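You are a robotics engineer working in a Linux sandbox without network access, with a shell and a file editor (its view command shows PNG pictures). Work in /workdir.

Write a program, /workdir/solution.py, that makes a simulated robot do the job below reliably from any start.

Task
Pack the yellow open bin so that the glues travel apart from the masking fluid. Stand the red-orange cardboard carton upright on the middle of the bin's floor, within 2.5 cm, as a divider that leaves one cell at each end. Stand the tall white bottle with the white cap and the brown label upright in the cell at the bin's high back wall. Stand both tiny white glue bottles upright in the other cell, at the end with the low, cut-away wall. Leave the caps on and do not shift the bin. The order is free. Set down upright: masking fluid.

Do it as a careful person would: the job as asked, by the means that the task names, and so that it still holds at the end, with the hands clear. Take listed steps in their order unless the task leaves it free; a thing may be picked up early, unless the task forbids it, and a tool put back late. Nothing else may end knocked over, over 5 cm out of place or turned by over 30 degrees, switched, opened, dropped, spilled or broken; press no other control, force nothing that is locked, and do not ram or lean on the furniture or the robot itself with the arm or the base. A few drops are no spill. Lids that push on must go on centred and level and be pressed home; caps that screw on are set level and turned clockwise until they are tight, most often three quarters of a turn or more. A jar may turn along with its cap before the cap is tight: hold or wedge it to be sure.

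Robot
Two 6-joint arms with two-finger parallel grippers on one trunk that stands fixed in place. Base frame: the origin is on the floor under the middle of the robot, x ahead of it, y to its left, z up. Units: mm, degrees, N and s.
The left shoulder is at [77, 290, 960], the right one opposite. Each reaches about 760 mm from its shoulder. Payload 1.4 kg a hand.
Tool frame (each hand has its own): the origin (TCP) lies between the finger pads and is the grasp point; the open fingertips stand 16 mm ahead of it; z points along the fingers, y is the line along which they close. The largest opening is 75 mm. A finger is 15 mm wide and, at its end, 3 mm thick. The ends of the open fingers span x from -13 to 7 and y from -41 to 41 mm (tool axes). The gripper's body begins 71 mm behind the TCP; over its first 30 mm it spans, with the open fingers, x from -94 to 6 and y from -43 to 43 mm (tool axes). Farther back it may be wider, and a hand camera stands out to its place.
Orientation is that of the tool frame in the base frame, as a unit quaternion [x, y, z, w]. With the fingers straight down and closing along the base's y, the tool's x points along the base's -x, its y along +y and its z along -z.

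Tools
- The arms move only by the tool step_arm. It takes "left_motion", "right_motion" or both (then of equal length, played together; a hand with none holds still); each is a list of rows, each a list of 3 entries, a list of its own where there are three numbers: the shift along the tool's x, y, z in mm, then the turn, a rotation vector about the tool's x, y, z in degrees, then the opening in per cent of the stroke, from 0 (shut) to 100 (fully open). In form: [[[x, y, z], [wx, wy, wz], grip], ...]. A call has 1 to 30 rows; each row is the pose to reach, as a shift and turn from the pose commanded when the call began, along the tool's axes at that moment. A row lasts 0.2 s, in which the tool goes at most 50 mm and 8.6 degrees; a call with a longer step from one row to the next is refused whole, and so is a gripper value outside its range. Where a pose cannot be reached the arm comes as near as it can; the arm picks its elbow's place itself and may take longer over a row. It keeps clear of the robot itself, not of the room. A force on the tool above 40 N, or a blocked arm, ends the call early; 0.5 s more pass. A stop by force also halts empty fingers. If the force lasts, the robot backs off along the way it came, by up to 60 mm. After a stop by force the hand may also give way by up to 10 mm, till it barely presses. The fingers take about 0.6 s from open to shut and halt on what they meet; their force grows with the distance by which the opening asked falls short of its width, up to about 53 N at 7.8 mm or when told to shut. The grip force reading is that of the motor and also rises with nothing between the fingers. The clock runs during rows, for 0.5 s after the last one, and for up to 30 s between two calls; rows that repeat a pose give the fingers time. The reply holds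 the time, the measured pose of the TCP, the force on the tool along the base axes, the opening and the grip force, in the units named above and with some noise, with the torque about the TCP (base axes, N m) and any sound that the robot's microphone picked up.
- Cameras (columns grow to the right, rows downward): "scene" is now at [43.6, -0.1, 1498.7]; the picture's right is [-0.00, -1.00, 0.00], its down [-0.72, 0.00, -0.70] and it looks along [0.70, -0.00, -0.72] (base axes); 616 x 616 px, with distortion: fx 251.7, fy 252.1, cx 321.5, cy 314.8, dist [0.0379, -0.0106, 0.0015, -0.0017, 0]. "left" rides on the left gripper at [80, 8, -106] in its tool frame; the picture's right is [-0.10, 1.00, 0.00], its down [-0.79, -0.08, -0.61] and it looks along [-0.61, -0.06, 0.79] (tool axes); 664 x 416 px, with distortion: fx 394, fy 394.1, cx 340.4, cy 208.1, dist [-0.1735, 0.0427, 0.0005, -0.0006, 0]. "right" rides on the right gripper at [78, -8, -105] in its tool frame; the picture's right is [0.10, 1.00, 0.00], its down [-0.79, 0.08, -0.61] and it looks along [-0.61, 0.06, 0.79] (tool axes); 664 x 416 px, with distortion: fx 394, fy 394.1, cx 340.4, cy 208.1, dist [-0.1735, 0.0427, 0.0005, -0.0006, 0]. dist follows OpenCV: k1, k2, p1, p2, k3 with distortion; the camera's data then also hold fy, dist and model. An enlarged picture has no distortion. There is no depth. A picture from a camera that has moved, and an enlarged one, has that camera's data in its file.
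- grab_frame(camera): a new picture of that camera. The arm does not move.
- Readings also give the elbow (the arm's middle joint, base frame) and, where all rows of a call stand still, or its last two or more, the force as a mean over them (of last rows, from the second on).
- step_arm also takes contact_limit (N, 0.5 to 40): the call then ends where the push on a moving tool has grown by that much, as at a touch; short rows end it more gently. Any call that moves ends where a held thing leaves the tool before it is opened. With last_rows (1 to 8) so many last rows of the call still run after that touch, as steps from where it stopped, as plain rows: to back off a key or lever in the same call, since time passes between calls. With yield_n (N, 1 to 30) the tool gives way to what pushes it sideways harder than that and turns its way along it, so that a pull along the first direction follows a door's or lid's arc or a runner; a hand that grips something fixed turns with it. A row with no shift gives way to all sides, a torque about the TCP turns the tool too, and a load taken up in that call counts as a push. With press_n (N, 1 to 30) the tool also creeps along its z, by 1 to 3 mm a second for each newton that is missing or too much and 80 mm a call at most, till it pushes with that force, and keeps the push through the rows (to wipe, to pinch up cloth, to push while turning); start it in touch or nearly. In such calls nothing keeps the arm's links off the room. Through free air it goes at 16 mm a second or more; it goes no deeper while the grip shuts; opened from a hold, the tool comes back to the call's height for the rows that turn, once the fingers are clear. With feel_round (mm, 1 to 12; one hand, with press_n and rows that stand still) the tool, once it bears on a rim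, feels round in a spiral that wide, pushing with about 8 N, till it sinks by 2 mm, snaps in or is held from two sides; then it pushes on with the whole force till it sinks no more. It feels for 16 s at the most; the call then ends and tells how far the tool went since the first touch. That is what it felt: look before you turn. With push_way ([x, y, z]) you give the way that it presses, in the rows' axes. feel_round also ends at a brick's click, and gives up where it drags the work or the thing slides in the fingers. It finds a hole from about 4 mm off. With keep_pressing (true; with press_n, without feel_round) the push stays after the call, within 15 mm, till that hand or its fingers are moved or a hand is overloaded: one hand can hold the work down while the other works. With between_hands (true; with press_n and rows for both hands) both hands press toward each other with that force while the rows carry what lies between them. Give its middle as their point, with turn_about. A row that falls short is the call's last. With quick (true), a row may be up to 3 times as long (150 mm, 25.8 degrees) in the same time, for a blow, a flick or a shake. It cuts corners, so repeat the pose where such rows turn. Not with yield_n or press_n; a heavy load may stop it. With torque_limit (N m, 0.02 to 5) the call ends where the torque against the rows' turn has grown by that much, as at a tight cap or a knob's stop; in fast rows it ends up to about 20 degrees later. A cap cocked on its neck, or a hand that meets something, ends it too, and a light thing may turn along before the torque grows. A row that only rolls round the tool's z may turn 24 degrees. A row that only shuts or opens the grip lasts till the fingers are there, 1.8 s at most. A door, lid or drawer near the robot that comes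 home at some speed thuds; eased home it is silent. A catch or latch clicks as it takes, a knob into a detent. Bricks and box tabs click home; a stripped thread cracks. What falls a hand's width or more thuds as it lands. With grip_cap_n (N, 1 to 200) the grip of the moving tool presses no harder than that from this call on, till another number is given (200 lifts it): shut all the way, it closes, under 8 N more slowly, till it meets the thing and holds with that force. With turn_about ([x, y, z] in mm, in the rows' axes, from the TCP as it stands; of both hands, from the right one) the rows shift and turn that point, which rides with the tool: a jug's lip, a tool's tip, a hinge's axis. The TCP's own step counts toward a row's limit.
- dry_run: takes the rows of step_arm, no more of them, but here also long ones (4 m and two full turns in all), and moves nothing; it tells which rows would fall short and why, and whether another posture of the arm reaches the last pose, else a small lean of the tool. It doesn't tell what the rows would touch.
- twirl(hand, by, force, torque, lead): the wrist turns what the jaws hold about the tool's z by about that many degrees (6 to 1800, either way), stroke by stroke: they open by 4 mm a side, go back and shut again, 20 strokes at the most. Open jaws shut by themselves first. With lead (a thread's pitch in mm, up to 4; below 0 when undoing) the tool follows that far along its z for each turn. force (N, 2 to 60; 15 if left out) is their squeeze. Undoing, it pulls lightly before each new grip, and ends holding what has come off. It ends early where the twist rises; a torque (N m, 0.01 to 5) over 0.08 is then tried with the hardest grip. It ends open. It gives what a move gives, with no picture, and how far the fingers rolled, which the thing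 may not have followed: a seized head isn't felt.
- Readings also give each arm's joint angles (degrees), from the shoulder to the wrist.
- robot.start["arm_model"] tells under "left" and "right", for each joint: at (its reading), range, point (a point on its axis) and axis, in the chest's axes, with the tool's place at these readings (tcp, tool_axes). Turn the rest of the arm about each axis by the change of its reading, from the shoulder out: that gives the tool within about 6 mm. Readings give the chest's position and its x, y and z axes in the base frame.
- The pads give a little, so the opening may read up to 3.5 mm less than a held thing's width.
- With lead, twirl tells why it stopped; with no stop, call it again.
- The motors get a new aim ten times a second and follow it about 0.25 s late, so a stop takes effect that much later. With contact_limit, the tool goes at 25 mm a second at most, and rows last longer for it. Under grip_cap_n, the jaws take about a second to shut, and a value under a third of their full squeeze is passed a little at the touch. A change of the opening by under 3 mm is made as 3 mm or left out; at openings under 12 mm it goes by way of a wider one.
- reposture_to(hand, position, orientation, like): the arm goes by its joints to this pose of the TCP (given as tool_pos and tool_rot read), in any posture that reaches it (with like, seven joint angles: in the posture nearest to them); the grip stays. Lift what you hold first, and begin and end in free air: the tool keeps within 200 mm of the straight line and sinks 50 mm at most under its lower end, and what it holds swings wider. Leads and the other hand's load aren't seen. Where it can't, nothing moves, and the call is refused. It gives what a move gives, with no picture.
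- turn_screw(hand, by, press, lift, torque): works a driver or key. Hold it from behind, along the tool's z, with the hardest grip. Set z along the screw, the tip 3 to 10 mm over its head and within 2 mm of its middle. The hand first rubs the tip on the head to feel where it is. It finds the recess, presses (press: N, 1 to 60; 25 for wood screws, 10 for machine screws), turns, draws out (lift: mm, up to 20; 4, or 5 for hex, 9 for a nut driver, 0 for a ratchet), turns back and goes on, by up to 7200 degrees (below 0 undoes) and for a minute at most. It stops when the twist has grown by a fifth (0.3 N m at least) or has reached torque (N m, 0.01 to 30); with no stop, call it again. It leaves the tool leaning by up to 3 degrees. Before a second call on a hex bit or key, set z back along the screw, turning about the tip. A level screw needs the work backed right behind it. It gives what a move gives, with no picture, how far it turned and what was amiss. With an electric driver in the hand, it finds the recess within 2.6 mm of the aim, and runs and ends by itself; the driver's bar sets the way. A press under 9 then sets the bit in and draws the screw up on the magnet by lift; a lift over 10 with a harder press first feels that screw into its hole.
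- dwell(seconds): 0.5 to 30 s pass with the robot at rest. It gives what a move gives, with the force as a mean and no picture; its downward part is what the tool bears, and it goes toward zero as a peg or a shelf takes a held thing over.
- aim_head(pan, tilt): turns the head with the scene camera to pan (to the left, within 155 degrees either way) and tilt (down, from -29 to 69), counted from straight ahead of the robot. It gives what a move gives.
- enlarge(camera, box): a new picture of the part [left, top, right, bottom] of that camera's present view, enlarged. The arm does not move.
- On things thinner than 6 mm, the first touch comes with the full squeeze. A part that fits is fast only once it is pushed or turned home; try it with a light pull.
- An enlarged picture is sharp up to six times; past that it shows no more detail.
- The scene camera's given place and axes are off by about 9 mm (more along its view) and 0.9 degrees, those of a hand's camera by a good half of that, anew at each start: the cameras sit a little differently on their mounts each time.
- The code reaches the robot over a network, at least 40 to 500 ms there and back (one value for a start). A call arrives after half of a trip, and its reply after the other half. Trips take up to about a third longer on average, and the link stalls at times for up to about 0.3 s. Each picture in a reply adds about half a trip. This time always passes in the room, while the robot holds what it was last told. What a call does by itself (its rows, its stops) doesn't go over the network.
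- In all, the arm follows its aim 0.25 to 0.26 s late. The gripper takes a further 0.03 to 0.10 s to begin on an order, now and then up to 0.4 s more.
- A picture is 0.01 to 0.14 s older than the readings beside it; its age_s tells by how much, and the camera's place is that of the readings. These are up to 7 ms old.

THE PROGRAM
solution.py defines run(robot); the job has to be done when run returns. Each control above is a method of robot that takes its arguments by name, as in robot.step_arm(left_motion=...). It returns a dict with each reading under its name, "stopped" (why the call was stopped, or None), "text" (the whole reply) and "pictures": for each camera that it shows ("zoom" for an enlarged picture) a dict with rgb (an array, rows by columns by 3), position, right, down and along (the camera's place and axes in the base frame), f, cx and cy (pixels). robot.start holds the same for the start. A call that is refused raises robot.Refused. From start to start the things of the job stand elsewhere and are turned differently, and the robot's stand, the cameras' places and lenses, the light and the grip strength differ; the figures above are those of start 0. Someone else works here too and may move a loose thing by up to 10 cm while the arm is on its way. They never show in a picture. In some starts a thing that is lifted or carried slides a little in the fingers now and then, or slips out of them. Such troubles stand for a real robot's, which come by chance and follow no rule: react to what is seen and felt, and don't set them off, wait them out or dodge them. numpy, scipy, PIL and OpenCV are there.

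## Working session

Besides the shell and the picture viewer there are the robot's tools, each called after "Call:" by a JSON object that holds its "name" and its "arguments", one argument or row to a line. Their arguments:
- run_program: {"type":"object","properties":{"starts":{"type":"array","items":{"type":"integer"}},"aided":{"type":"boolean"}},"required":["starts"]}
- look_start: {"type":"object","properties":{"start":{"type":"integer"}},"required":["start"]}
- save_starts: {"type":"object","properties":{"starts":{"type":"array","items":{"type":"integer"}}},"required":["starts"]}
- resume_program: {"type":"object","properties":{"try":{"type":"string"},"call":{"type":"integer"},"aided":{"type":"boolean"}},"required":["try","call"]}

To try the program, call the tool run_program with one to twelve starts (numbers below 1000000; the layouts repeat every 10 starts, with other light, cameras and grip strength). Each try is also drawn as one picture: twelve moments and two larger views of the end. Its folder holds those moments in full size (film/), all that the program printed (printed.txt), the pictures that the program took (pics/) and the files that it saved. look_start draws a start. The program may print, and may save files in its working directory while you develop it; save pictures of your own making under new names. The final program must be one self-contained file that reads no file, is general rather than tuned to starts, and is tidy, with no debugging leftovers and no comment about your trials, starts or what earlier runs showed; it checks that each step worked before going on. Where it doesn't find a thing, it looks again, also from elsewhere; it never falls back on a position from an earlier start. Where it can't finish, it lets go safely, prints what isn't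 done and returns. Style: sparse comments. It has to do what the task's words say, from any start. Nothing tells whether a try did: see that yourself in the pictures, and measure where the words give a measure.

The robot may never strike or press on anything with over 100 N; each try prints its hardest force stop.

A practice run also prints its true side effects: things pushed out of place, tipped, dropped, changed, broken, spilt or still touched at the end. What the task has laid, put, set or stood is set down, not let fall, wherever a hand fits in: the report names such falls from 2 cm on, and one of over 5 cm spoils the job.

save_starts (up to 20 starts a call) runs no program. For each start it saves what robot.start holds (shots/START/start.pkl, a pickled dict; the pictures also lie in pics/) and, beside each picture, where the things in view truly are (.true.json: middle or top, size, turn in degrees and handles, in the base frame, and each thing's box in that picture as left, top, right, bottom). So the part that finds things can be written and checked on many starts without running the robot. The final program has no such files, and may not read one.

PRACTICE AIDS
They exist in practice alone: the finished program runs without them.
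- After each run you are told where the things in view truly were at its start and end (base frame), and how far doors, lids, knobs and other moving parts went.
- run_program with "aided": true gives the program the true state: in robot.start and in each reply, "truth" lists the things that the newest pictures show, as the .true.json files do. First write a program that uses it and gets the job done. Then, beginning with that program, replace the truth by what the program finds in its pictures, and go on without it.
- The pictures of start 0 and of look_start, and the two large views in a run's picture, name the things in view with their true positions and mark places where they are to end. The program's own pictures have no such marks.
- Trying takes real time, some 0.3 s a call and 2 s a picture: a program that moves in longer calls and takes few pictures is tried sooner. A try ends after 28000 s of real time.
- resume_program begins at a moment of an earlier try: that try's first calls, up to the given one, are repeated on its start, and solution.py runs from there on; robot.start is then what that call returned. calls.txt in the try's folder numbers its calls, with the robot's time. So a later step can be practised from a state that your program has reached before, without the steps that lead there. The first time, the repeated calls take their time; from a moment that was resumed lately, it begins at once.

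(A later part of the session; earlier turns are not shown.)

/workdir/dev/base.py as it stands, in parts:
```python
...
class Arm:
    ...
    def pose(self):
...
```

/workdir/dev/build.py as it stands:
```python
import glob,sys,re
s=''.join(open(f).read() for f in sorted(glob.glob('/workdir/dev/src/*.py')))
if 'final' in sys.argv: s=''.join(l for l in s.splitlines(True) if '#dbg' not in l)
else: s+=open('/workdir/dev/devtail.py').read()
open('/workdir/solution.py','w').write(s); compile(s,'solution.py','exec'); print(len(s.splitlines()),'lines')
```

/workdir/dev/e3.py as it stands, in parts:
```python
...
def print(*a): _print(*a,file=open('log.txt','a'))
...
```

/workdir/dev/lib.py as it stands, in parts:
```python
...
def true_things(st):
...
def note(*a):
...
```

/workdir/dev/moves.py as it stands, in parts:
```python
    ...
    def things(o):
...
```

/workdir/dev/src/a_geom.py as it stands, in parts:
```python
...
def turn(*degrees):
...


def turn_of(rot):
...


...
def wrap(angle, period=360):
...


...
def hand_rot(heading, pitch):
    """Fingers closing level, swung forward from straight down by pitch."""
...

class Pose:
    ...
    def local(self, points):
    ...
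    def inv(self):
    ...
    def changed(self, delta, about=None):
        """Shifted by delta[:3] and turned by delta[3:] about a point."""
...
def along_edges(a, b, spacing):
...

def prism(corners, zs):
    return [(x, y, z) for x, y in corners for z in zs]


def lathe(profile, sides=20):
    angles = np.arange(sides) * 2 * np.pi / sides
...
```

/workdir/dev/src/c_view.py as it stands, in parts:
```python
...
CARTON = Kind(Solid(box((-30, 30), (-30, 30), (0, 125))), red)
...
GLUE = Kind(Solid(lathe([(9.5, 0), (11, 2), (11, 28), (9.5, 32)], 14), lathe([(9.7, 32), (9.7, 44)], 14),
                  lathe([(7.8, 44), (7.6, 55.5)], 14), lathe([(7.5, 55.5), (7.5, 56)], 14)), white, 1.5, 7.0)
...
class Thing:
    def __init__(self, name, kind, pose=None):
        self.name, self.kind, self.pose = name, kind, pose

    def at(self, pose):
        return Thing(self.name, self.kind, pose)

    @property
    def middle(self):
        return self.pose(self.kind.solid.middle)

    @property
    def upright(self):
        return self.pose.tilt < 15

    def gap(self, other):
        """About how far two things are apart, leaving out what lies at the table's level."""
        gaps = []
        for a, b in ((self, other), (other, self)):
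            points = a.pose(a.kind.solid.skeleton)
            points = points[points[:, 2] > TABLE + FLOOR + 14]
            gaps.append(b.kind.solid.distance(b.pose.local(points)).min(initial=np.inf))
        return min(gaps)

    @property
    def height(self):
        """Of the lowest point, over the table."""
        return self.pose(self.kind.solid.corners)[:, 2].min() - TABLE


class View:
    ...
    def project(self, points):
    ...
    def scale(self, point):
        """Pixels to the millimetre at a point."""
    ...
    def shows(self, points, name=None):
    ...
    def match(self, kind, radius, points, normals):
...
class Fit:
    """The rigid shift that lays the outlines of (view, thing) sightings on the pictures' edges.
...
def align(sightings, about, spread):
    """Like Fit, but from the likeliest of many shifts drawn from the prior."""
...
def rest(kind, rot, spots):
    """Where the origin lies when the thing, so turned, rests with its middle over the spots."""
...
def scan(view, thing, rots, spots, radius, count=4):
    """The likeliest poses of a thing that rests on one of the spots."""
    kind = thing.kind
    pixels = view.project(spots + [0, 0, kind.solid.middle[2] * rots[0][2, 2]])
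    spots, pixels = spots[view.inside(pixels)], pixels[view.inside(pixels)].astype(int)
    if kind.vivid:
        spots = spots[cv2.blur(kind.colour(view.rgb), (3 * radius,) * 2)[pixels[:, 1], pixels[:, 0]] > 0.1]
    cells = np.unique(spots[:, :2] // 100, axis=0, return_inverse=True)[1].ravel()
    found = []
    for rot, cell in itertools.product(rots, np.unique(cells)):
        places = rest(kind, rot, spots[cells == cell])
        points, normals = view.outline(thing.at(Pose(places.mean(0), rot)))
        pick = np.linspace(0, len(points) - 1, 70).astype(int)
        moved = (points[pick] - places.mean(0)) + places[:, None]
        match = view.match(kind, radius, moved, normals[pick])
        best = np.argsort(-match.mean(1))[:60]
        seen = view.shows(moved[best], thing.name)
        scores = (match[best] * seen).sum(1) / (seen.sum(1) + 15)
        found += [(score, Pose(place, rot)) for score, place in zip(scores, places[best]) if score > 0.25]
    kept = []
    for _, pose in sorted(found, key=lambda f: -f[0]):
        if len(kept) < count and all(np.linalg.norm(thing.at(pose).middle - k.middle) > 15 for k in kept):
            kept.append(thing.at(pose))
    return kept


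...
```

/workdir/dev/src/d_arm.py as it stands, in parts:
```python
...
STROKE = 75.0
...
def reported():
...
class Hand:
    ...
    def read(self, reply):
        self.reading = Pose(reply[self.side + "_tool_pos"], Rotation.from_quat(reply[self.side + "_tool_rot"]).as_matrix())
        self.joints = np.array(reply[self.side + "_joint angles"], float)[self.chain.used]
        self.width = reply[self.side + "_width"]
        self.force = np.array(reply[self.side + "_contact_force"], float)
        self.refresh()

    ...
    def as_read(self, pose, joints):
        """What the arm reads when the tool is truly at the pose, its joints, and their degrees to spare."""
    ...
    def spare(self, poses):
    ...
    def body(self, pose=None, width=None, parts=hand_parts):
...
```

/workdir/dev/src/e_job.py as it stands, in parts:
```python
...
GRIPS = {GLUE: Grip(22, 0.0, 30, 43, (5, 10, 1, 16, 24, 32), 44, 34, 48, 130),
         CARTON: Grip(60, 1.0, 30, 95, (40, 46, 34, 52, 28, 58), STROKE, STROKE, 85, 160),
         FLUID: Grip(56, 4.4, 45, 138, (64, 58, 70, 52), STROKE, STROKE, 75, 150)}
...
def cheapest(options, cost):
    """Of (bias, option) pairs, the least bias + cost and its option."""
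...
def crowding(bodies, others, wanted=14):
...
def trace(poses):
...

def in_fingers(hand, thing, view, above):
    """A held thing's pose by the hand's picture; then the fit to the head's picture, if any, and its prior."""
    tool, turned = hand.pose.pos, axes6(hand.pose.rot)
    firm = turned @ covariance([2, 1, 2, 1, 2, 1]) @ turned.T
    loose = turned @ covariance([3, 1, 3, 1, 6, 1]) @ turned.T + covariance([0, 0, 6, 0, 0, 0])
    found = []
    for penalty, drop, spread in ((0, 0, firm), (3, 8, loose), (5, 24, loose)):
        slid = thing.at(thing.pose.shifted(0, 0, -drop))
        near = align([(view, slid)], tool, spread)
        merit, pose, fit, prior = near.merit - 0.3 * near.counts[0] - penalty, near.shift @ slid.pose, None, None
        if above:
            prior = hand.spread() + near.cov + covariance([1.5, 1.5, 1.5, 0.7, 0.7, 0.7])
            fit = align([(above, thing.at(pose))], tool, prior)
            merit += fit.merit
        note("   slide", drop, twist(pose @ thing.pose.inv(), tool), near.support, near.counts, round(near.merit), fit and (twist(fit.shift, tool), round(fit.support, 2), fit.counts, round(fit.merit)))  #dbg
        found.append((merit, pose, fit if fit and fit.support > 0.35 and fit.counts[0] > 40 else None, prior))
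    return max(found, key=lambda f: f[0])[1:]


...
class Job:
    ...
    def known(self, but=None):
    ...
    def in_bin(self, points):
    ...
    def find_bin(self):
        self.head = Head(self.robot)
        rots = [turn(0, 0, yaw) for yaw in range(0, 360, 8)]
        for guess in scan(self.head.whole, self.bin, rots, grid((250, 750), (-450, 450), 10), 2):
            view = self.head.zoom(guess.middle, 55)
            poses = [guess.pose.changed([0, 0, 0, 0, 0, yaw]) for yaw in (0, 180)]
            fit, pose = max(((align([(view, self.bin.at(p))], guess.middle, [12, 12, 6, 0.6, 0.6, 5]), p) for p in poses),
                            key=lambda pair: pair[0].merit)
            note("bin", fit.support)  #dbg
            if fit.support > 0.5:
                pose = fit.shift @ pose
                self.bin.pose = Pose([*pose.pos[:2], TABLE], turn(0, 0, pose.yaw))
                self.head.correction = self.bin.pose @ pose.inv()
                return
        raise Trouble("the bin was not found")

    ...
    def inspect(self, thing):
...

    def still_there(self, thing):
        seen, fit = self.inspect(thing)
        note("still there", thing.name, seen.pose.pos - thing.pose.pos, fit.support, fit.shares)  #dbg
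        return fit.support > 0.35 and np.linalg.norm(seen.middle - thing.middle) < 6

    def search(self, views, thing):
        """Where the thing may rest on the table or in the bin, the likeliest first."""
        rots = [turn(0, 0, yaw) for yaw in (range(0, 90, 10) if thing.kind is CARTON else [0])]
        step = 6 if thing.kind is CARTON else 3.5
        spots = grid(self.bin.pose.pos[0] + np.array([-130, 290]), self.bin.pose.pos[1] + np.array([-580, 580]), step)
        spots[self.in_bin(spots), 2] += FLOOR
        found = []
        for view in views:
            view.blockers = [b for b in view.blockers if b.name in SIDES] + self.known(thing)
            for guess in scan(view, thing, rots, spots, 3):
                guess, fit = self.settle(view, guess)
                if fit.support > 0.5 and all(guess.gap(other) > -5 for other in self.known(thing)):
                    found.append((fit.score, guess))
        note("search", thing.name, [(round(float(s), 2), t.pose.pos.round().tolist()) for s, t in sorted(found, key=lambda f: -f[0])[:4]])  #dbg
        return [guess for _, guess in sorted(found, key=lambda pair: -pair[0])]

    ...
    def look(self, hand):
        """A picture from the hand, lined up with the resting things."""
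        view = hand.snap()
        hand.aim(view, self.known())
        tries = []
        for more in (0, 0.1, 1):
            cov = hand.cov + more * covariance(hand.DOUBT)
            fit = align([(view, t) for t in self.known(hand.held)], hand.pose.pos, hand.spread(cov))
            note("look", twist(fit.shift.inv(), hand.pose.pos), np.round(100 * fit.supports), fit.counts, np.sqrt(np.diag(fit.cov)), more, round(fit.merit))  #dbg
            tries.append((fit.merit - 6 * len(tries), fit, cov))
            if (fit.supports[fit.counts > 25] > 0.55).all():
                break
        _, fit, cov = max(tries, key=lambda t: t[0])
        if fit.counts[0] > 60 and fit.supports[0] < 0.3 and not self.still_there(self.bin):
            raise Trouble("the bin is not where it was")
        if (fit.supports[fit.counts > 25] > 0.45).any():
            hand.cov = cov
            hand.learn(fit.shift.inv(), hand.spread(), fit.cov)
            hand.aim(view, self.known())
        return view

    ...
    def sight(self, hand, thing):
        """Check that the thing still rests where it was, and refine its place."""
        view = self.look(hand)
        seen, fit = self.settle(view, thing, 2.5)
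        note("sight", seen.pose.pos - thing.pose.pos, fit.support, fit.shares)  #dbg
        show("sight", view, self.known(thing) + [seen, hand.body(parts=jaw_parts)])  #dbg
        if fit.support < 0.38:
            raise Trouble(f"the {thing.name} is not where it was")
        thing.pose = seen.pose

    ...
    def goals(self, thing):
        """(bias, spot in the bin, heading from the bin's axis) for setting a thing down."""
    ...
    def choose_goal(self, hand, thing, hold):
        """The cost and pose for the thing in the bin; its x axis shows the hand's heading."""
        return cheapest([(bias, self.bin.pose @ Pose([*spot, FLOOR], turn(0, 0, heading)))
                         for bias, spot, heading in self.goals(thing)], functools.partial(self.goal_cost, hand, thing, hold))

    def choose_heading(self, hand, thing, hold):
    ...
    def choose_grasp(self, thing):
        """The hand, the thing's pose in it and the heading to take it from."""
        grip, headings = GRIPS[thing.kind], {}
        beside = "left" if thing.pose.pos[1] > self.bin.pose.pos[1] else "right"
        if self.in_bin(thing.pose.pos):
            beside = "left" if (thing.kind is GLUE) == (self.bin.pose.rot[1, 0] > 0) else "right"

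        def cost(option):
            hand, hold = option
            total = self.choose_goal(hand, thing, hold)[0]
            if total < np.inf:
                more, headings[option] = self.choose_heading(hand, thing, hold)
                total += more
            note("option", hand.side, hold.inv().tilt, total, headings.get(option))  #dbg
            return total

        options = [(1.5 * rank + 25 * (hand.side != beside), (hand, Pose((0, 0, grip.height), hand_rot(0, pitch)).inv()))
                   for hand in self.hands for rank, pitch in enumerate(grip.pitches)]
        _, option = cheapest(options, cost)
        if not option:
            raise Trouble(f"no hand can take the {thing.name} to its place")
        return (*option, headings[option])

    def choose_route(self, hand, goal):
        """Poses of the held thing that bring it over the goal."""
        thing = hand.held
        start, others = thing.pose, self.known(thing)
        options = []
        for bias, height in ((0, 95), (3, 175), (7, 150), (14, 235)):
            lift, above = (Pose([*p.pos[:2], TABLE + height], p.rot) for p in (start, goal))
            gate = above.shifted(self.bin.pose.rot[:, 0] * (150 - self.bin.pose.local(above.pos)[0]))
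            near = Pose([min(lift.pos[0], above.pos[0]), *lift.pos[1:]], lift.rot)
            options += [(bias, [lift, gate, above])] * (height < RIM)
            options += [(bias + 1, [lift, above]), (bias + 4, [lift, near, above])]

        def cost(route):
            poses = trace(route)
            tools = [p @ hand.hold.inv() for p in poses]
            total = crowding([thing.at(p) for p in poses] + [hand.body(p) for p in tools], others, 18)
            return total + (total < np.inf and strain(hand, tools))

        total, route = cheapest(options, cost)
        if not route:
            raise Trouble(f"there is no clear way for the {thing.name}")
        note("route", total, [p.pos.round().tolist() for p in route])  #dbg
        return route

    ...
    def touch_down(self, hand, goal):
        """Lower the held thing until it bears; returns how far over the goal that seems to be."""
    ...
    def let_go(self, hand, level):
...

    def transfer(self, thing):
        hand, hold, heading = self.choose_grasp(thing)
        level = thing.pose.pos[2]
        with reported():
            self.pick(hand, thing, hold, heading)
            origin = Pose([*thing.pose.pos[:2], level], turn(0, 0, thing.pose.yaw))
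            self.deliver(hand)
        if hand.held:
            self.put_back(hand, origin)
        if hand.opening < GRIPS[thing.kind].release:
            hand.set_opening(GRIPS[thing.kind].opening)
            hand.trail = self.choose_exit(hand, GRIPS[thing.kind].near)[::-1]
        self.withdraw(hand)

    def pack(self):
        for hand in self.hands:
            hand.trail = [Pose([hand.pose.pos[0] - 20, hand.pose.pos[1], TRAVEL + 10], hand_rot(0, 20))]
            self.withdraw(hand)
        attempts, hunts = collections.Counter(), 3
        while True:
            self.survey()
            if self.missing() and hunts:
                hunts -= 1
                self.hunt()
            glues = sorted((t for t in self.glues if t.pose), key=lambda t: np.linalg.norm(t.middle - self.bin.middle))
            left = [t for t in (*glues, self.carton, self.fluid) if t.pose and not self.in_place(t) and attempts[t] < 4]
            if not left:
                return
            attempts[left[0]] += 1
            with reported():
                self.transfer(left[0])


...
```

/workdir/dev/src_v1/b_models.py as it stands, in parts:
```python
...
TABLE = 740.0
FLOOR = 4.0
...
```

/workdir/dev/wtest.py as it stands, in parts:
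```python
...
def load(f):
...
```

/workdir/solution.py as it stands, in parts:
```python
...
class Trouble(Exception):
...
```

```bash
cd /workdir/dev && cat replay.py rp.sh; sed -n 47,54p ../runs/015_start3/log.txt; cat t14.py
```

```text
"""replay.py RUN: perception-only replay of a recorded run with the current solution.py (log in /tmp/rp_RUN)"""
import sys,pickle,glob,os,time,traceback
d=sorted(glob.glob(f'/workdir/runs/{sys.argv[1]}*'))[-1]
os.makedirs('/tmp/rp_'+sys.argv[1],exist_ok=True); os.chdir('/tmp/rp_'+sys.argv[1])
for f in glob.glob('dbg_*'): os.remove(f)
exec(compile(open('/workdir/solution.py').read(),'/workdir/solution.py','exec'))
if os.environ.get('HOOK'): exec(open('/workdir/dev/'+os.environ['HOOK']).read())
_LOG=open('log.txt','w')
class Sync(Exception): pass
class R:
    def __init__(s):
        s.f=open(d+'/rec.pkl','rb'); s.start=pickle.load(s.f); _see(s.start); s.i=-1; s.next=None; s.pop()
    def pop(s):
        cur=s.next; s.i+=1
        try: s.next=pickle.load(s.f)
        except EOFError: s.next=None
        if cur: _see(cur[2])
        return cur
    def __getattr__(s,name):
        def call(**kw):
            if not s.next or s.next[0]!=name: raise Sync(name)
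            return s.pop()[2]
        return call
r=R(); job=Job(r); t0=time.time()
while r.next:
    n,kw,out=r.next; i=r.i
    try:
        if n=='step_arm':
            r.pop(); hand=job.hands['right_motion' in kw]; s=hand.reading; hand.read(out)
            hand.cov+=covariance(hand.DRIFT)*min(1.5,.1+np.linalg.norm(s.delta(hand.reading)*[1,1,1,3,3,3])/100)
            if 'grip_cap_n' in kw and hand.width>8:
                th=min((t for t in job.items if t.pose),key=lambda t:np.linalg.norm(t.middle-hand.pose.pos))
                hand.held,hand.hold=th,hand.pose.inv()@th.pose; hand.hold.pos[1]-=(hand.hold@Pose(th.pose.local(hand.pose.pos)*[0,0,1])).pos[1]; hand.cov+=2*covariance(hand.DRIFT); note('GRIP',th.name,'call',i,'w',hand.width)
            elif hand.held and (kw[hand.side+'_motion'][-1][2]>0 or hand.width<8 or 'left the' in str(out['stopped'])):
                th=hand.held; hand.held=None; note('OPEN call',i)
                th.pose=Pose([*th.pose.pos[:2],TABLE+FLOOR*job.in_bin(th.pose.pos)],turn(0,0,th.pose.yaw))
        elif n=='grab_frame' and kw['camera']!='scene':
            hand=job.hands[kw['camera']=='right']
            if hand.held: job.watch(hand)
            else:
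                th=min((t for t in job.items if t.pose),key=lambda t:np.linalg.norm(t.middle-hand.pose([0,0,60])))
                job.sight(hand,th) if hand.tips and np.linalg.norm(th.middle-hand.pose.pos)<230 else job.look(hand)
        else:
            if n=='aim_head': job.bin.pose=None
            job.survey()
    except (Trouble,Sync) as e:
        note('TROUBLE',repr(e),'call',i)
        if r.i==i: r.pop()
note('cpu',time.time()-t0)
#!/bin/bash
# replay several runs (2 at a time) with the current solution; logs in /tmp/rp_RUN
printf '%s\n' "$@" | OMP_NUM_THREADS=1 xargs -P2 -I{} python replay.py {}
PIC 8
option left 175.0 14.8 89.31
option left 170.0 24.2 81.81
option left 179.0 12.7 74.31
option left 164.0 42.01 81.81
option left 156.0 inf None
option left 148.0 inf None
left 10 to [ 390.9  207.8 1028.8] miss [-0.09, 0.58, -0.27, -0.02, 0.29, -0.08] F [-4.5  4.  -4.1] w 43.9 None 62.4
from lib import *
import time
class R: pass
for st in map(int,sys.argv[1:]):
    r=R(); r.start=pickle.load(open(f'../shots/{st}/start.pkl','rb'))
    j=Job(r); TT=true_things(st)
    j.bin.pose,j.carton.pose,j.fluid.pose=[t.pose for t in TT[:3]]
    for g,t in zip(j.glues,sorted(TT[3:],key=lambda t:t.pose.pos[1])): g.pose=t.pose
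    for th in j.items:
        t0=time.time()
        try:
            h,hold,hd=j.choose_grasp(th); c1=j.choose_heading(h,th,hold)[0]; c,goal=j.choose_goal(h,th,hold)
            th.pose=Pose(th.pose.pos,turn(0,0,hd)); h.held,h.hold,h.width=th,hold,GRIPS[th.kind].width
            rt=j.choose_route(h,goal); h.held=None
            print(st,th.name,h.side,'pitch',round(180-hold.inv().tilt),'hd',round(hd),'c',round(c1,1),round(c,1),j.bin.pose.local(goal.pos)[:2],round(goal.yaw),len(rt),rt[0].pos[2],round(time.time()-t0,1))
            th.pose=goal
        except Trouble as e: print(st,e)
```

```bash
cd /workdir/dev && sed -n 100,106p ../runs/015_start3/log.txt; cat lib.py | head -40; cat > t19.py <<'EOF'
from lib import *
class R: pass
r=R(); r.start=pickle.load(open(f'../shots/3/start.pkl','rb'))
j=Job(r); TT=true_things(3)
j.bin.pose,j.carton.pose,j.fluid.pose=[t.pose for t in TT[:3]]
for g,t in zip(j.glues,sorted(TT[3:],key=lambda t:t.pose.pos[1])): g.pose=t.pose
th=j.glues[0]; h=j.hands[0]
print(h.chain.low,h.chain.high,h.chain.zero)
hold=Pose((0,0,43),hand_rot(0,1)).inv()
th.pose=Pose(th.pose.pos+[0,0,33],turn(0,0,74.31)); h.held,h.hold,h.width=th,hold,18.5
c,goal=j.choose_goal(h,th,hold); print(c,goal.pos,goal.yaw)
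for height in (95,175,235):
    lift, above = (Pose([*p.pos[:2], TABLE + height], p.rot) for p in (th.pose, goal))
    poses=trace([lift,above]); tools=[p@hold.inv() for p in poses]
    print(height,crowding([th.at(p) for p in poses]+[h.body(p) for p in tools],j.known(th),18),h.spare(tools))
    joints=h.chain.zero
    for p in tools:
        _,joints,sp=h.as_read(p,joints); print('   ',joints.round(),round(sp,1))
EOF
python t19.py
```

```text
option left 175.0 13.84 89.33
option left 170.0 24.17 89.33
option left 179.0 12.74 74.33
option left 164.0 36.72 81.83
option left 156.0 inf None
option left 148.0 43.2 -60.67
left 10 to [ 391.5  207.3 1029.8] miss [ 0.7 -1.8  0.4 -0.1  0.  -0.5] F [-3.2  3.7 -2.5] w 44.5 None 108.1
import pickle, glob, json, os, sys
D=os.path.dirname(os.path.abspath(__file__))
for _f in sorted(glob.glob(D+'/src/*.py')):
    exec(compile(open(_f).read(),_f,'exec'))
np.set_printoptions(precision=1,suppress=True,linewidth=200)
def draw(view,thing,im=None,col=(0,255,0),scale=1):
    if im is None:
        im=np.ascontiguousarray(np.clip(view.rgb[:,:,::-1],0,255).astype(np.uint8))
        if scale!=1: im=cv2.resize(im,None,fx=scale,fy=scale,interpolation=cv2.INTER_CUBIC)
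    if thing is None or thing.pose is None: return im
    p,_=view.outline(thing)
    if len(p):
      for u,s in zip(view.project(p),view.shows(p,thing.name)):
        u=(u+.5)*scale-.5
        if np.abs(u).max()<5000: cv2.circle(im,(int(round(u[0])),int(round(u[1]))),1 if s else 0,col if s else (0,0,255),-1)
    return im
def true_things(st):
    T=truth(st)
    return [Thing('bin',BIN,T['bin']),Thing('carton',CARTON,T['carton']),Thing('fluid',FLUID,T['fluid'])]+[Thing('glue%d'%i,GLUE,g) for i,g in enumerate(T['glue'])]
def sheet(ims,n,name='m0.png',w=None):
    if w: ims=[cv2.resize(i,(w,int(i.shape[0]*w/i.shape[1])),interpolation=cv2.INTER_AREA) for i in ims]
    H=max(i.shape[0] for i in ims);W=max(i.shape[1] for i in ims)
    ims=[cv2.copyMakeBorder(i,0,H-i.shape[0],0,W-i.shape[1],0) for i in ims]
    while len(ims)%n: ims.append(ims[0]*0)
    cv2.imwrite(D+'/'+name,np.vstack([np.hstack(ims[i:i+n]) for i in range(0,len(ims),n)]))
def truth(start):
    out={'glue':[]}
    for t in json.load(open(f'{D}/../shots/{start%10}/pics/000_scene.true.json'))['things']:
        if 'centre' not in t or 'yaw' not in t: continue
        p=t['centre'][:2]+[740]
        if t['name']=='parts bin': out['bin']=Pose(p,turn(0,0,t['yaw']-90))
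        if t['name']=='putty carton': out['carton']=Pose(p,turn(0,0,t['yaw']))
        if t['name']=='masking fluid bottle': out['fluid']=Pose(p)
        if t['name']=='glue bottle': out['glue'].append(Pose(p))
    return out
VERB=[False]
def note(*a):
    if VERB[0]: print(*a)
def show(*a): pass
def load_rec(run):
[-148.  -88.    2.  -88.    2. -118.] [173. 118. 175.  88. 178. 118.] [25.4  6.  92.5 82.2 90.4 25.1]
0.0 [420. 161. 744.] -90.0
95 0.0 26.367412989905
    [ 7. 25. 97. 57. 91. 67.] 30.6
    [ 9. 28. 93. 58. 91. 53.] 29.6
    [11. 30. 90. 59. 91. 40.] 28.7
    [13. 31. 88. 60. 90. 27.] 27.9
    [15. 33. 86. 61. 90. 15.] 27.2
    [17. 34. 84. 61. 90.  2.] 26.7
    [ 19.  34.  83.  62.  90. -11.] 26.4
    [ 21.  34.  83.  62.  90. -24.] 26.4
    [ 23.  34.  84.  61.  89. -37.] 26.5
    [ 25.  33.  85.  61.  89. -50.] 26.9
    [ 27.  32.  87.  61.  89. -63.] 27.3
175 0.0 9.054655456169016
    [ 7. 22. 83. 75. 91. 67.] 13.4
    [ 9. 25. 79. 76. 91. 53.] 12.5
    [11. 27. 76. 76. 91. 40.] 11.6
    [13. 29. 73. 77. 90. 27.] 10.7
    [15. 31. 70. 78. 90. 15.] 10.0
    [17. 32. 69. 79. 90.  2.] 9.4
    [ 19.  32.  68.  79.  90. -11.] 9.1
    [ 21.  32.  68.  79.  90. -24.] 9.1
    [ 23.  32.  69.  79.  89. -37.] 9.2
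    [ 25.  31.  70.  78.  89. -50.] 9.6
    [ 27.  29.  72.  78.  89. -63.] 10.1
235 0.0 -5.636253664031656
    [ 7. 24. 67. 88. 91. 67.] -5.6
    [ 9. 27. 62. 88. 91. 53.] -12.2
    [11. 30. 58. 88. 91. 40.] -19.5
    [13. 32. 54. 88. 90. 27.] -27.2
    [15. 34. 51. 88. 90. 15.] -34.4
    [17. 36. 48. 88. 90.  2.] -40.2
    [ 19.  37.  47.  88.  90. -11.] -43.6
    [ 21.  36.  47.  88.  90. -24.] -43.8
    [ 23.  36.  48.  88.  89. -37.] -41.1
    [ 25.  34.  50.  88.  89. -50.] -36.5
    [ 27.  32.  53.  88.  89. -63.] -31.0
```

```bash
cd /workdir/dev && python - <<'EOF'
p='src/e_job.py'; s=open(p).read()
def rep(a,b):
    global s
    assert s.count(a)==1,(s.count(a),a); s=s.replace(a,b)
rep('''def in_fingers(hand''','''def turning_ahead(poses):
    """The poses, and one halfway along each wide turn, so that it passes straight ahead as the wrist must."""
    way = poses[:1]
    for a, b in zip(poses, poses[1:]):
        if abs(b.yaw - a.yaw) > 120:
            way.append(a.changed([*(b.pos - a.pos) / 2, 0, 0, (b.yaw - a.yaw) / 2]))
        way.append(b)
    return way


def in_fingers(hand''')
rep('''        total, route = cheapest(options, cost)
        if not route:''','''        total, route = cheapest([(bias, turning_ahead(route)) for bias, route in options], cost)
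        if not route:''')
rep('''    def still_there(self, thing):
        seen, fit = self.inspect(thing)
        note("still there", thing.name, seen.pose.pos - thing.pose.pos, fit.support, fit.shares)  #dbg
        return fit.support > 0.35 and np.linalg.norm(seen.middle - thing.middle) < 6
''','''    def has_moved(self, thing):
        """Whether the head can tell that the thing is no longer where it was."""
        seen, fit = self.inspect(thing)
        note("still there", thing.name, seen.pose.pos - thing.pose.pos, fit.support, fit.shares)  #dbg
        return fit.shares[0] > 0.3 and (fit.support < 0.42 or np.linalg.norm(seen.middle - thing.middle) > 7)
''')
rep("and not self.still_there(self.bin):","and self.has_moved(self.bin):")
rep("        if fit.support < 0.38:\n","        if fit.support < 0.38 or fit.support < 0.62 and self.has_moved(thing):\n")
rep('''        if hand.held:
            level = TABLE + FLOOR * self.in_bin(thing.pose.pos)
            with reported():
                self.touch_down(hand, Pose([*thing.pose.pos[:2], level], thing.pose.rot))
                self.let_go(hand, level)
''','''        if hand.held:
            level = TABLE + FLOOR * self.in_bin(thing.pose.pos)
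            with reported():
                self.touch_down(hand, Pose([*thing.pose.pos[:2], level], thing.pose.rot))
            if hand.held:
                self.let_go(hand, level)
''')
open(p,'w').write(s)
EOF
cat moves.py; python moves.py $(ls ../runs | grep '^014_') | head -20; python - <<'EOF'
import json
for t in json.load(open('/workdir/shots/3/pics/000_scene.true.json'))['things']:
    print({k:v for k,v in t.items() if k not in('box',)})
EOF
```

```text
from lib import *
# any change of a resting thing's true place that the hand did not make
for run in sys.argv[1:]:
    st,calls=load_rec(run); known={}; held=False
    def things(o):
        T=o.get('truth') or []; T=T.get('things',[]) if isinstance(T,dict) else T
        return [t for t in T if 'centre' in t]
    for t in things(st): known.setdefault(t['name'],[]).append(np.array(t['centre']))
    seen=set()
    for i,(n,kw,o) in enumerate(calls):
        if n=='step_arm':
            side='left' if 'left_motion' in kw else 'right'
            if 'grip_cap_n' in kw: held=True
            elif kw[side+'_motion'][-1][2]>0 and held: held=False; fresh=True; known['_rel']=[np.array(o[side+'_tool_pos'])]
            tool=np.array(o[side+'_tool_pos'])
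        for t in things(o):
            k=t['name']; c=np.array(t['centre'])
            if k=='lid': continue
            if k not in known or (k=='glue bottle' and len(known[k])<2): known.setdefault(k,[]).append(c); continue
            d=min(np.linalg.norm(c-p) for p in known[k])
            if d>2.5:
                mine=k in('putty carton','masking fluid bottle','glue bottle') and (held and np.linalg.norm((c-tool)[:2])<45 or '_rel' in known and np.linalg.norm((c-known['_rel'][0])[:2])<30)
                if not mine: print(run,i,k,'moved',round(d,1),'to',c,'tilt',t.get('tilt'),'tool',tool.round())
                known[k].append(c)
014_start20 1 fine paint brush moved 35.4 to [542. 436. 743.] tilt 0 tool [ 277.  422. 1099.]
014_start20 44 fine paint brush moved 29.7 to [552. 408. 743.] tilt 0 tool [424. 184. 828.]
014_start21 3 fine paint brush moved 29.7 to [552. 408. 743.] tilt 0 tool [ 283. -422. 1098.]
014_start21 8 fine paint brush moved 35.4 to [517. 461. 743.] tilt 0 tool [ 283. -422. 1098.]
014_start22 3 fine paint brush moved 35.4 to [492. 436. 743.] tilt 0 tool [ 280. -422. 1098.]
014_start22 54 fine paint brush moved 29.7 to [502. 408. 743.] tilt 0 tool [383. 185. 778.]
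014_start24 1 fine paint brush moved 29.7 to [552. 458. 743.] tilt 0 tool [ 280.  421. 1100.]
014_start24 8 fine paint brush moved 35.4 to [517. 511. 743.] tilt 0 tool [ 280. -421. 1102.]
014_start27 1 fine paint brush moved 35.4 to [542. 436. 743.] tilt 0 tool [ 283.  421. 1101.]
014_start27 37 fine paint brush moved 29.7 to [552. 408. 743.] tilt 0 tool [ 285.  425. 1095.]
{'name': 'putty carton', 'centre': [496.0, -180.0, 802.0], 'size': [60.0, 60.0, 125.0], 'yaw': 17.0, 'tilt': 0, 'foot_top_z': [740.0, 865.0]}
{'name': 'parts bin', 'top': [432.0, 76.0, 744.0], 'size': [136.0, 221.0], 'yaw': -180.0}
{'name': 'masking fluid bottle', 'centre': [566.0, -55.0, 842.0], 'size': [56.0, 56.0, 204.0], 'yaw': -90.0, 'tilt': 0, 'foot_top_z': [740.0, 944.0]}
{'name': 'glue bottle', 'centre': [408.0, 224.0, 762.0], 'size': [22.0, 22.0, 44.0], 'yaw': -90.0, 'tilt': 0, 'foot_top_z': [740.0, 784.0]}
{'name': 'glue bottle', 'centre': [434.0, 284.0, 762.0], 'size': [22.0, 22.0, 44.0], 'yaw': -90.0, 'tilt': 0, 'foot_top_z': [740.0, 784.0]}
{'name': 'lid', 'centre': [408.0, 224.0, 784.0], 'size': [20.0, 19.0, 24.0], 'yaw': -90.0, 'tilt': 0, 'foot_top_z': [772.0, 796.0]}
{'name': 'parts bin', 'centre': [432.0, 76.0, 802.0], 'size': [150.0, 235.0, 125.0], 'yaw': -180.0, 'tilt': 0, 'foot_top_z': [740.0, 865.0], 'handles': [[431.0, 190.0, 805.0]]}
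{'name': 'lid', 'centre': [434.0, 284.0, 784.0], 'size': [20.0, 19.0, 24.0], 'yaw': -90.0, 'tilt': 0, 'foot_top_z': [772.0, 796.0]}
{'name': 'cool button', 'centre': [523.0, 194.0, 770.0], 'moves': 'slides', 'axis': [0.99, -0.1, 0.0], 'now': -0.0, 'shut_open': [0.0, 3.0]}
{'name': 'preheat button', 'centre': [526.0, 218.0, 770.0], 'moves': 'slides', 'axis': [0.99, -0.1, 0.0], 'now': -0.0, 'shut_open': [0.0, 3.0]}
{'name': 'print button', 'centre': [528.0, 242.0, 770.0], 'moves': 'slides', 'axis': [0.99, -0.1, 0.0], 'now': -0.0, 'shut_open': [0.0, 3.0]}
{'name': 'hex driver', 'centre': [485.0, 364.0, 750.0], 'size': [143.0, 21.0, 21.0], 'yaw': 54.0, 'tilt': 0, 'foot_top_z': [740.0, 761.0]}
{'name': 'lid', 'centre': [566.0, -55.0, 930.0], 'size': [31.0, 30.0, 34.0], 'yaw': -90.0, 'tilt': 0, 'foot_top_z': [913.0, 947.0]}
{'name': 'print head', 'centre': [647.0, 281.0, 1011.0], 'moves': 'slides', 'axis': [-0.1, -0.99, 0.0], 'now': -0.0, 'shut_open': [-90.0, 30.0]}
{'name': 'needle file', 'centre': [571.0, 58.0, 745.0], 'size': [125.0, 16.0, 11.0], 'yaw': 96.0, 'tilt': 0, 'foot_top_z': [740.0, 751.0]}
{'name': 'left rear truck wheel', 'centre': [404.0, 519.0, 793.0], 'moves': 'turns', 'axis': [-1.0, 0.0, 0.0], 'pivot': [404.0, 519.0, 793.0], 'now': 0.0, 'shut_open': [0.0, 360.0]}
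```

```bash
cd /workdir/dev && python - <<'EOF'
import json,glob,collections
for st in range(10):
    D={}
    for f in glob.glob(f'/workdir/shots/{st}/pics/*.true.json')+glob.glob(f'/workdir/shots/{st+10}/pics/*.true.json'):
        for t in json.load(open(f))['things']:
            if 'size' in t and 'centre' in t and t['name']!='lid': D[(t['name'],tuple(t['centre']))]=t
    print(st,[(t['name'][:10],[int(x) for x in t['centre'][:2]],*([[int(x) for x in t['size']],int(t['yaw'])] if st==0 else [])) for t in D.values()])
EOF
```

```text
0 [('putty cart', [429, -310], [60, 60, 125], -17), ('masking fl', [533, -225], [56, 56, 204], -96), ('glue bottl', [408, 124], [22, 22, 44], -90), ('glue bottl', [434, 184], [22, 22, 44], -90), ('parts bin', [440, -50], [150, 235, 125], 180), ('hex driver', [485, 264], [143, 21, 21], 54), ('pleated te', [688, 162], [170, 127, 155], -89)]
1 [('putty cart', [433, -232]), ('masking fl', [557, -257]), ('glue bottl', [408, 124]), ('glue bottl', [434, 184]), ('parts bin', [440, -50]), ('hex driver', [485, 264]), ('pleated te', [688, 162])]
2 [('putty cart', [403, -349]), ('masking fl', [516, -155]), ('glue bottl', [358, 124]), ('glue bottl', [384, 184]), ('parts bin', [390, -50]), ('hex driver', [435, 264]), ('pleated te', [638, 162])]
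3 [('putty cart', [496, -180]), ('masking fl', [566, -55]), ('glue bottl', [408, 224]), ('glue bottl', [434, 284]), ('parts bin', [432, 76]), ('hex driver', [485, 364]), ('needle fil', [571, 58])]
4 [('putty cart', [517, -239]), ('masking fl', [559, -123]), ('glue bottl', [408, 174]), ('glue bottl', [434, 234]), ('parts bin', [440, 0]), ('hex driver', [485, 314]), ('needle fil', [571, 8]), ('pleated te', [688, 212])]
5 [('putty cart', [489, -226]), ('masking fl', [606, -214]), ('glue bottl', [458, 174]), ('glue bottl', [484, 234]), ('parts bin', [476, -4]), ('hex driver', [535, 314]), ('pleated te', [738, 212])]
6 [('putty cart', [459, -228]), ('masking fl', [532, -123]), ('glue bottl', [408, 224]), ('glue bottl', [434, 284]), ('parts bin', [440, 50]), ('hex driver', [485, 364]), ('cordless d', [675, -101])]
7 [('putty cart', [470, -345]), ('masking fl', [550, -215]), ('glue bottl', [408, 124]), ('glue bottl', [434, 184]), ('parts bin', [440, -50]), ('hex driver', [485, 264]), ('cordless d', [675, -201])]
8 [('putty cart', [491, -291]), ('masking fl', [566, -161]), ('glue bottl', [408, 174]), ('glue bottl', [434, 234]), ('parts bin', [440, 0]), ('hex driver', [485, 314]), ('cordless d', [675, -151]), ('pleated te', [688, 212])]
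9 [('putty cart', [432, -231]), ('masking fl', [487, -156]), ('glue bottl', [358, 224]), ('glue bottl', [384, 284]), ('hex driver', [435, 364]), ('parts bin', [397, 45]), ('pleated te', [638, 262])]
```

View /workdir/start0/pics/000_scene.png

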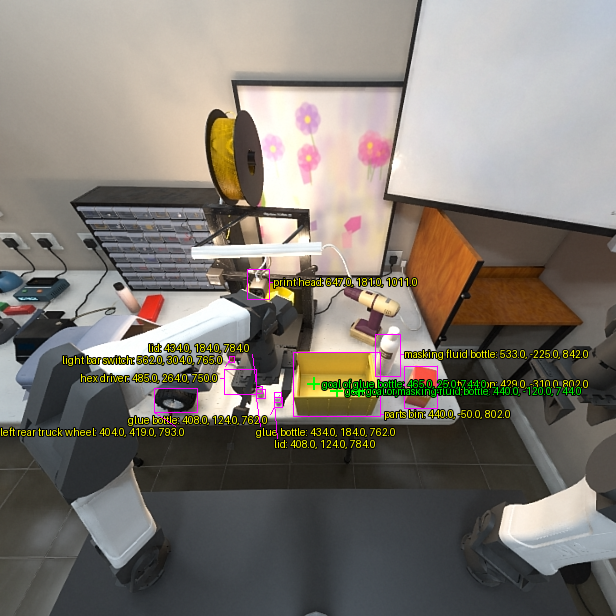

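```bash
cd /workdir/dev && cat > t20.py <<'EOF'
from lib import *
import time
class R: pass
rng=np.random.default_rng(int(sys.argv[1])); N=int(sys.argv[2]); bad=0
for n in range(N):
    st=n%10
    r=R(); r.start=pickle.load(open(f'../shots/{st}/start.pkl','rb'))
    j=Job(r); TT=true_things(st)
    j.bin.pose,j.carton.pose,j.fluid.pose=[t.pose for t in TT[:3]]
    for g,t in zip(j.glues,sorted(TT[3:],key=lambda t:t.pose.pos[1])): g.pose=t.pose
    g1=j.glues[0].pose.pos.copy()
    mv=j.items[rng.integers(4)]; p0=mv.pose
    while True:
        a=rng.uniform(0,6.28); d=rng.uniform(40,100); mv.pose=p0.changed([d*np.cos(a),d*np.sin(a),0,0,0,rng.uniform(-30,30)])
        x,y,_=mv.pose.pos; rad=11 if mv.kind is GLUE else 40
        if x>g1[0]-70+rad and y>g1[1]-544+rad and (mv.kind is not GLUE or x<g1[0]+85 and y<g1[1]+165) and x<g1[0]+210 and all(mv.gap(o)>15 for o in j.known(mv)) and not j.in_bin(mv.pose.pos): break
    out=[]; desc=f'{st} {mv.name} {(mv.pose.pos-p0.pos)[:2].round()} bin-rel {j.bin.pose.local(mv.pose.pos)[:2].round()}'
    left=[*sorted(j.glues,key=lambda t:np.linalg.norm(t.middle-j.bin.middle)),j.carton,j.fluid]; ok=True
    while left:
        for th in left:
            try:
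                keep=th.pose
                h,hold,hd=j.choose_grasp(th); c1=j.choose_heading(h,th,hold)[0]; c,goal=j.choose_goal(h,th,hold)
                th.pose=Pose(th.pose.pos,turn(0,0,hd)); h.held,h.hold,h.width=th,hold,GRIPS[th.kind].width
                rt=j.choose_route(h,goal); h.held=None
                out.append(f'{th.name[:7]}:{h.side[0]} p{round(180-hold.inv().tilt)} h{round(hd)} c{c1:.0f}')
                th.pose=goal; left.remove(th); break
            except Trouble as e: out.append('['+str(e)+']'); ok=False; th.pose=keep
        else: break
    if not ok: print('FAIL' if left else 'order',desc,out,flush=True); bad+=bool(left)
print(bad,'of',N)
EOF
(OMP_NUM_THREADS=1 timeout 550 python t20.py 1 100 > /tmp/t20a.txt &  OMP_NUM_THREADS=1 timeout 550 python t20.py 2 100 > /tmp/t20b.txt; wait); cut -c1-260 /tmp/t20a.txt /tmp/t20b.txt
```

```text
FAIL 6 masking fluid [-43. -21.] bin-rel [-194.  -49.] ['first g:l p5 h8 c4', 'second :l p5 h-8 c0', '[there is no clear way for the carton]', 'masking:r p58 h38 c3', '[no hand can take the carton to its place]']
FAIL 5 second glue [ 16. -94.] bin-rel [143. -29.] ['[no hand can take the second glue to its place]', 'first g:l p1 h32 c7', '[no hand can take the second glue to its place]', 'carton:r p40 h-1 c0', '[no hand can take the second glue to its place]', 'masking:
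2 of 100
FAIL 1 first glue [ 79. -32.] bin-rel [142. -47.] ['[no hand can take the first glue to its place]', 'second :l p5 h-8 c0', '[no hand can take the first glue to its place]', 'carton:r p40 h63 c3', '[no hand can take the first glue to its place]', 'masking:r p6
1 of 100
```

```bash
cd /workdir/dev && python - <<'EOF'
p='src/e_job.py'; s=open(p).read()
def rep(a,b):
    global s
    assert s.count(a)==1,(s.count(a),a); s=s.replace(a,b)
rep('''        """The hand, the thing's pose in it and the heading to take it from."""''','''        """The thing, a hand, the thing's pose in it and the heading to take it from; None where no hand can."""''')
rep('''        if not option:
            raise Trouble(f"no hand can take the {thing.name} to its place")
        return (*option, headings[option])
''','''        if not option:
            print(f"no hand can take the {thing.name} to its place")
        return option and (thing, *option, headings[option])
''')
rep('''    def transfer(self, thing):
        hand, hold, heading = self.choose_grasp(thing)
''','''    def transfer(self, thing, hand, hold, heading):
''')
rep('''            if not left:
                return
            attempts[left[0]] += 1
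            with reported():
                self.transfer(left[0])
''','''            plan = next(filter(None, map(self.choose_grasp, left)), None)
            if not plan:
                return
            attempts[plan[0]] += 1
            with reported():
                self.transfer(*plan)
''')
open(p,'w').write(s)
EOF
python build.py final; python - <<'EOF'
import ast,collections,re
src=open('/workdir/solution.py').read(); T=ast.parse(src)
use=collections.Counter()
defs=set()
for n in ast.walk(T):
    if isinstance(n,ast.Name): (defs.add(n.id) if isinstance(n.ctx,ast.Store) else use.update([n.id]))
    elif isinstance(n,ast.Attribute): (defs.add(n.attr) if isinstance(n.ctx,ast.Store) else use.update([n.attr]))
    elif isinstance(n,(ast.FunctionDef,ast.ClassDef)): defs.add(n.name)
    elif isinstance(n,ast.arg): defs.add(n.arg)
    elif isinstance(n,ast.alias): defs.add(n.asname or n.name)
print([d for d in defs if not use[d]])
# per-function unused locals
for f in ast.walk(T):
    if isinstance(f,ast.FunctionDef):
        st={n.id for n in ast.walk(f) if isinstance(n,ast.Name) and isinstance(n.ctx,ast.Store)}|{a.arg for a in f.args.args}
        ld={n.id for n in ast.walk(f) if isinstance(n,ast.Name) and isinstance(n.ctx,ast.Load)}
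        u=st-ld-{'_','self'}
        if u: print(f.name,u)
print(max(len(l) for l in src.splitlines()), sum(len(l)>120 for l in src.splitlines()))
EOF
grep -n "upright\|\.height\|rest(" /workdir/solution.py
```

```text
1307 lines
['force', '__init__', '__matmul__', '__call__', 'run', 'prism', '_']
129 10
299:    def upright(self):
489:def rest(kind, rot, spots):
506:        places = rest(kind, rot, spots[cells == cell])
866:        if not (self.bin.pose and thing.pose and thing.upright and self.in_bin(thing.pose.pos)):
895:        yaw = 1.5 * spread if thing.kind is CARTON or not thing.upright else 0.15 * spread
1085:        options = [(1.5 * rank + 25 * (hand.side != beside), (hand, Pose((0, 0, grip.height), hand_rot(0, pitch)).inv()))
```

```bash
cd /workdir/dev && cp -r src src_v2 && python - <<'EOF'
def edit(p,pairs):
    s=open(p).read()
    for a,b in pairs:
        assert s.count(a)==1,(p,s.count(a),a); s=s.replace(a,b)
    open(p,'w').write(s)
edit('src/a_geom.py',[('''def prism(corners, zs):
    return [(x, y, z) for x, y in corners for z in zs]


''','')])
edit('src/c_view.py',[('''    @property
    def upright(self):
        return self.pose.tilt < 15

''',''),('''
    @property
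    def height(self):
        """Of the lowest point, over the table."""
        return self.pose(self.kind.solid.corners)[:, 2].min() - TABLE
''',''),('''def rest(kind, rot, spots):
    """Where the origin lies when the thing, so turned, rests with its middle over the spots."""
    offset = -rot @ kind.solid.middle
    offset[2] = -(kind.solid.corners @ rot[2]).min()
    return spots + offset


def scan(view, thing, rots, spots, radius, count=4):
    """The likeliest poses of a thing that rests on one of the spots."""
    kind = thing.kind
    pixels = view.project(spots + [0, 0, kind.solid.middle[2] * rots[0][2, 2]])
''','''def scan(view, thing, yaws, spots, radius, count=4):
    """The likeliest poses of a thing that stands on one of the spots."""
    kind = thing.kind
    pixels = view.project(spots + kind.solid.middle)
'''),('''    for rot, cell in itertools.product(rots, np.unique(cells)):
        places = rest(kind, rot, spots[cells == cell])
''','''    for yaw, cell in itertools.product(yaws, np.unique(cells)):
        rot, places = turn(0, 0, yaw), spots[cells == cell]
'''),('''        best = np.argsort(-match.mean(1))[:60]
        seen = view.shows(moved[best], thing.name)
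        scores = (match[best] * seen).sum(1) / (seen.sum(1) + 15)
        found += [(score, Pose(place, rot)) for score, place in zip(scores, places[best]) if score > 0.25]
''','''        top = np.argsort(-match.mean(1))[:60]
        seen = view.shows(moved[top], thing.name)
        scores = (match[top] * seen).sum(1) / (seen.sum(1) + 15)
        found += [(score, Pose(place, rot)) for score, place in zip(scores, places[top]) if score > 0.25]
''')])
edit('src/d_arm.py',[('''        self.force = np.array(reply[self.side + "_contact_force"], float)
''','''        self.force = np.array(reply[self.side + "_contact_force"], float)  #dbg
''')])
edit('src/e_job.py',[(" and thing.upright and "," and "),("CARTON or not thing.upright else","CARTON else"),
('''        rots = [turn(0, 0, yaw) for yaw in range(0, 360, 8)]
        for guess in scan(self.head.whole, self.bin, rots, grid''','''        for guess in scan(self.head.whole, self.bin, range(0, 360, 8), grid'''),
('''        rots = [turn(0, 0, yaw) for yaw in (range(0, 90, 10) if thing.kind is CARTON else [0])]
        step = 6 if thing.kind is CARTON else 3.5
''','''        yaws, step = (range(0, 90, 10), 6) if thing.kind is CARTON else ([0], 3.5)
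'''),("scan(view, thing, rots, spots, 3)","scan(view, thing, yaws, spots, 3)")])
EOF
python build.py final; grep -n "\.tilt" /workdir/solution.py; awk 'length>120{print FILENAME": "FNR": "$0}' /workdir/solution.py
```

```text
1284 lines
/workdir/solution.py: 153:         return np.vstack([self.corners] + [np.r_[along_edges(p.a, p.b, 12)[0], [p.corners.mean(0)]] for p in self.parts])
/workdir/solution.py: 584:         self.reading = Pose(reply[self.side + "_tool_pos"], Rotation.from_quat(reply[self.side + "_tool_rot"]).as_matrix())
/workdir/solution.py: 631:         for pose, self.load in zip(poses, np.linspace(self.load, self.load if load is None else load, len(poses) + 1)[1:]):
/workdir/solution.py: 635:         rows = [[aims[0].local(aim.pos).tolist(), turn_of(aims[0].rot.T @ aim.rot).tolist(), 100 * self.opening / STROKE]
/workdir/solution.py: 862:             fit, pose = max(((align([(view, self.bin.at(p))], guess.middle, [12, 12, 6, 0.6, 0.6, 5]), p) for p in poses),
/workdir/solution.py: 874:         fit = Fit([(view, thing)], thing.middle, [spread, spread, 0.3, 0.1, 0.1, yaw], 2 * spread * view.scale(thing.middle))
/workdir/solution.py: 1014:         return [((wrap(a - ahead) / 90) ** 2 + (wrap(a) / 50) ** 2, ((face - 105) / 2, 0), a) for a in range(0, 360, 15)]
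/workdir/solution.py: 1029:                          for bias, spot, heading in self.goals(thing)], functools.partial(self.goal_cost, hand, thing, hold))
/workdir/solution.py: 1033:         headings = thing.pose.yaw + np.arange(0, 360, 90) if thing.kind is CARTON else self.bin.pose.yaw + np.arange(0, 360, 7.5)
/workdir/solution.py: 1062:         options = [(1.5 * rank + 25 * (hand.side != beside), (hand, Pose((0, 0, grip.height), hand_rot(0, pitch)).inv()))
```

```bash
cd /workdir/dev && python - <<'EOF'
def edit(p,pairs):
    s=open(p).read()
    for a,b in pairs:
        assert s.count(a)==1,(p,s.count(a),a); s=s.replace(a,b)
    open(p,'w').write(s)
edit('src/a_geom.py',[('''        return np.vstack([self.corners] + [np.r_[along_edges(p.a, p.b, 12)[0], [p.corners.mean(0)]] for p in self.parts])
''','''        edges = [along_edges(p.a, p.b, 12)[0] for p in self.parts]
        return np.vstack([self.corners, *edges, *(p.corners.mean(0) for p in self.parts)])
'''),('''
    @property
    def tilt(self):
        return np.degrees(np.arccos(np.clip(self.rot[2, 2], -1, 1)))
''','''  #dbg
    @property  #dbg
    def tilt(self):  #dbg
        return np.degrees(np.arccos(np.clip(self.rot[2, 2], -1, 1)))  #dbg
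''')])
edit('src/d_arm.py',[('''        self.reading = Pose(reply[self.side + "_tool_pos"], Rotation.from_quat(reply[self.side + "_tool_rot"]).as_matrix())
''','''        rot = Rotation.from_quat(reply[self.side + "_tool_rot"]).as_matrix()
        self.reading = Pose(reply[self.side + "_tool_pos"], rot)
'''),('''        for pose, self.load in zip(poses, np.linspace(self.load, self.load if load is None else load, len(poses) + 1)[1:]):
''','''        loads = np.linspace(self.load, self.load if load is None else load, len(poses) + 1)[1:]
        for pose, self.load in zip(poses, loads):
'''),('''        rows = [[aims[0].local(aim.pos).tolist(), turn_of(aims[0].rot.T @ aim.rot).tolist(), 100 * self.opening / STROKE]
                for aim in aims[1:]]
''','''        steps = [aims[0].inv() @ aim for aim in aims[1:]]
        rows = [[step.pos.tolist(), turn_of(step.rot).tolist(), 100 * self.opening / STROKE] for step in steps]
''')])
edit('src/e_job.py',[('''            fit, pose = max(((align([(view, self.bin.at(p))], guess.middle, [12, 12, 6, 0.6, 0.6, 5]), p) for p in poses),
                            key=lambda pair: pair[0].merit)
''','''            fits = [align([(view, self.bin.at(p))], guess.middle, [12, 12, 6, 0.6, 0.6, 5]) for p in poses]
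            fit, pose = max(zip(fits, poses), key=lambda pair: pair[0].merit)
'''),('''        fit = Fit([(view, thing)], thing.middle, [spread, spread, 0.3, 0.1, 0.1, yaw], 2 * spread * view.scale(thing.middle))
''','''        reach = 2 * spread * view.scale(thing.middle)
        fit = Fit([(view, thing)], thing.middle, [spread, spread, 0.3, 0.1, 0.1, yaw], reach)
'''),('''        return [((wrap(a - ahead) / 90) ** 2 + (wrap(a) / 50) ** 2, ((face - 105) / 2, 0), a) for a in range(0, 360, 15)]
''','''        spot = ((face - 105) / 2, 0)
        return [((wrap(a - ahead) / 90) ** 2 + (wrap(a) / 50) ** 2, spot, a) for a in range(0, 360, 15)]
'''),('''        return cheapest([(bias, self.bin.pose @ Pose([*spot, FLOOR], turn(0, 0, heading)))
                         for bias, spot, heading in self.goals(thing)], functools.partial(self.goal_cost, hand, thing, hold))
''','''        options = [(bias, self.bin.pose @ Pose([*spot, FLOOR], turn(0, 0, heading)))
                   for bias, spot, heading in self.goals(thing)]
        return cheapest(options, functools.partial(self.goal_cost, hand, thing, hold))
'''),('''        headings = thing.pose.yaw + np.arange(0, 360, 90) if thing.kind is CARTON else self.bin.pose.yaw + np.arange(0, 360, 7.5)
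''','''        first, step = (thing.pose.yaw, 90) if thing.kind is CARTON else (self.bin.pose.yaw, 7.5)
        headings = first + np.arange(0, 360, step)
'''),('''        options = [(1.5 * rank + 25 * (hand.side != beside), (hand, Pose((0, 0, grip.height), hand_rot(0, pitch)).inv()))
                   for hand in self.hands for rank, pitch in enumerate(grip.pitches)]
''','''        holds = [Pose((0, 0, grip.height), hand_rot(0, pitch)).inv() for pitch in grip.pitches]
        options = [(1.5 * rank + 25 * (hand.side != beside), (hand, hold))
                   for hand in self.hands for rank, hold in enumerate(holds)]
''')])
EOF
python build.py
```

```text
1374 lines
```

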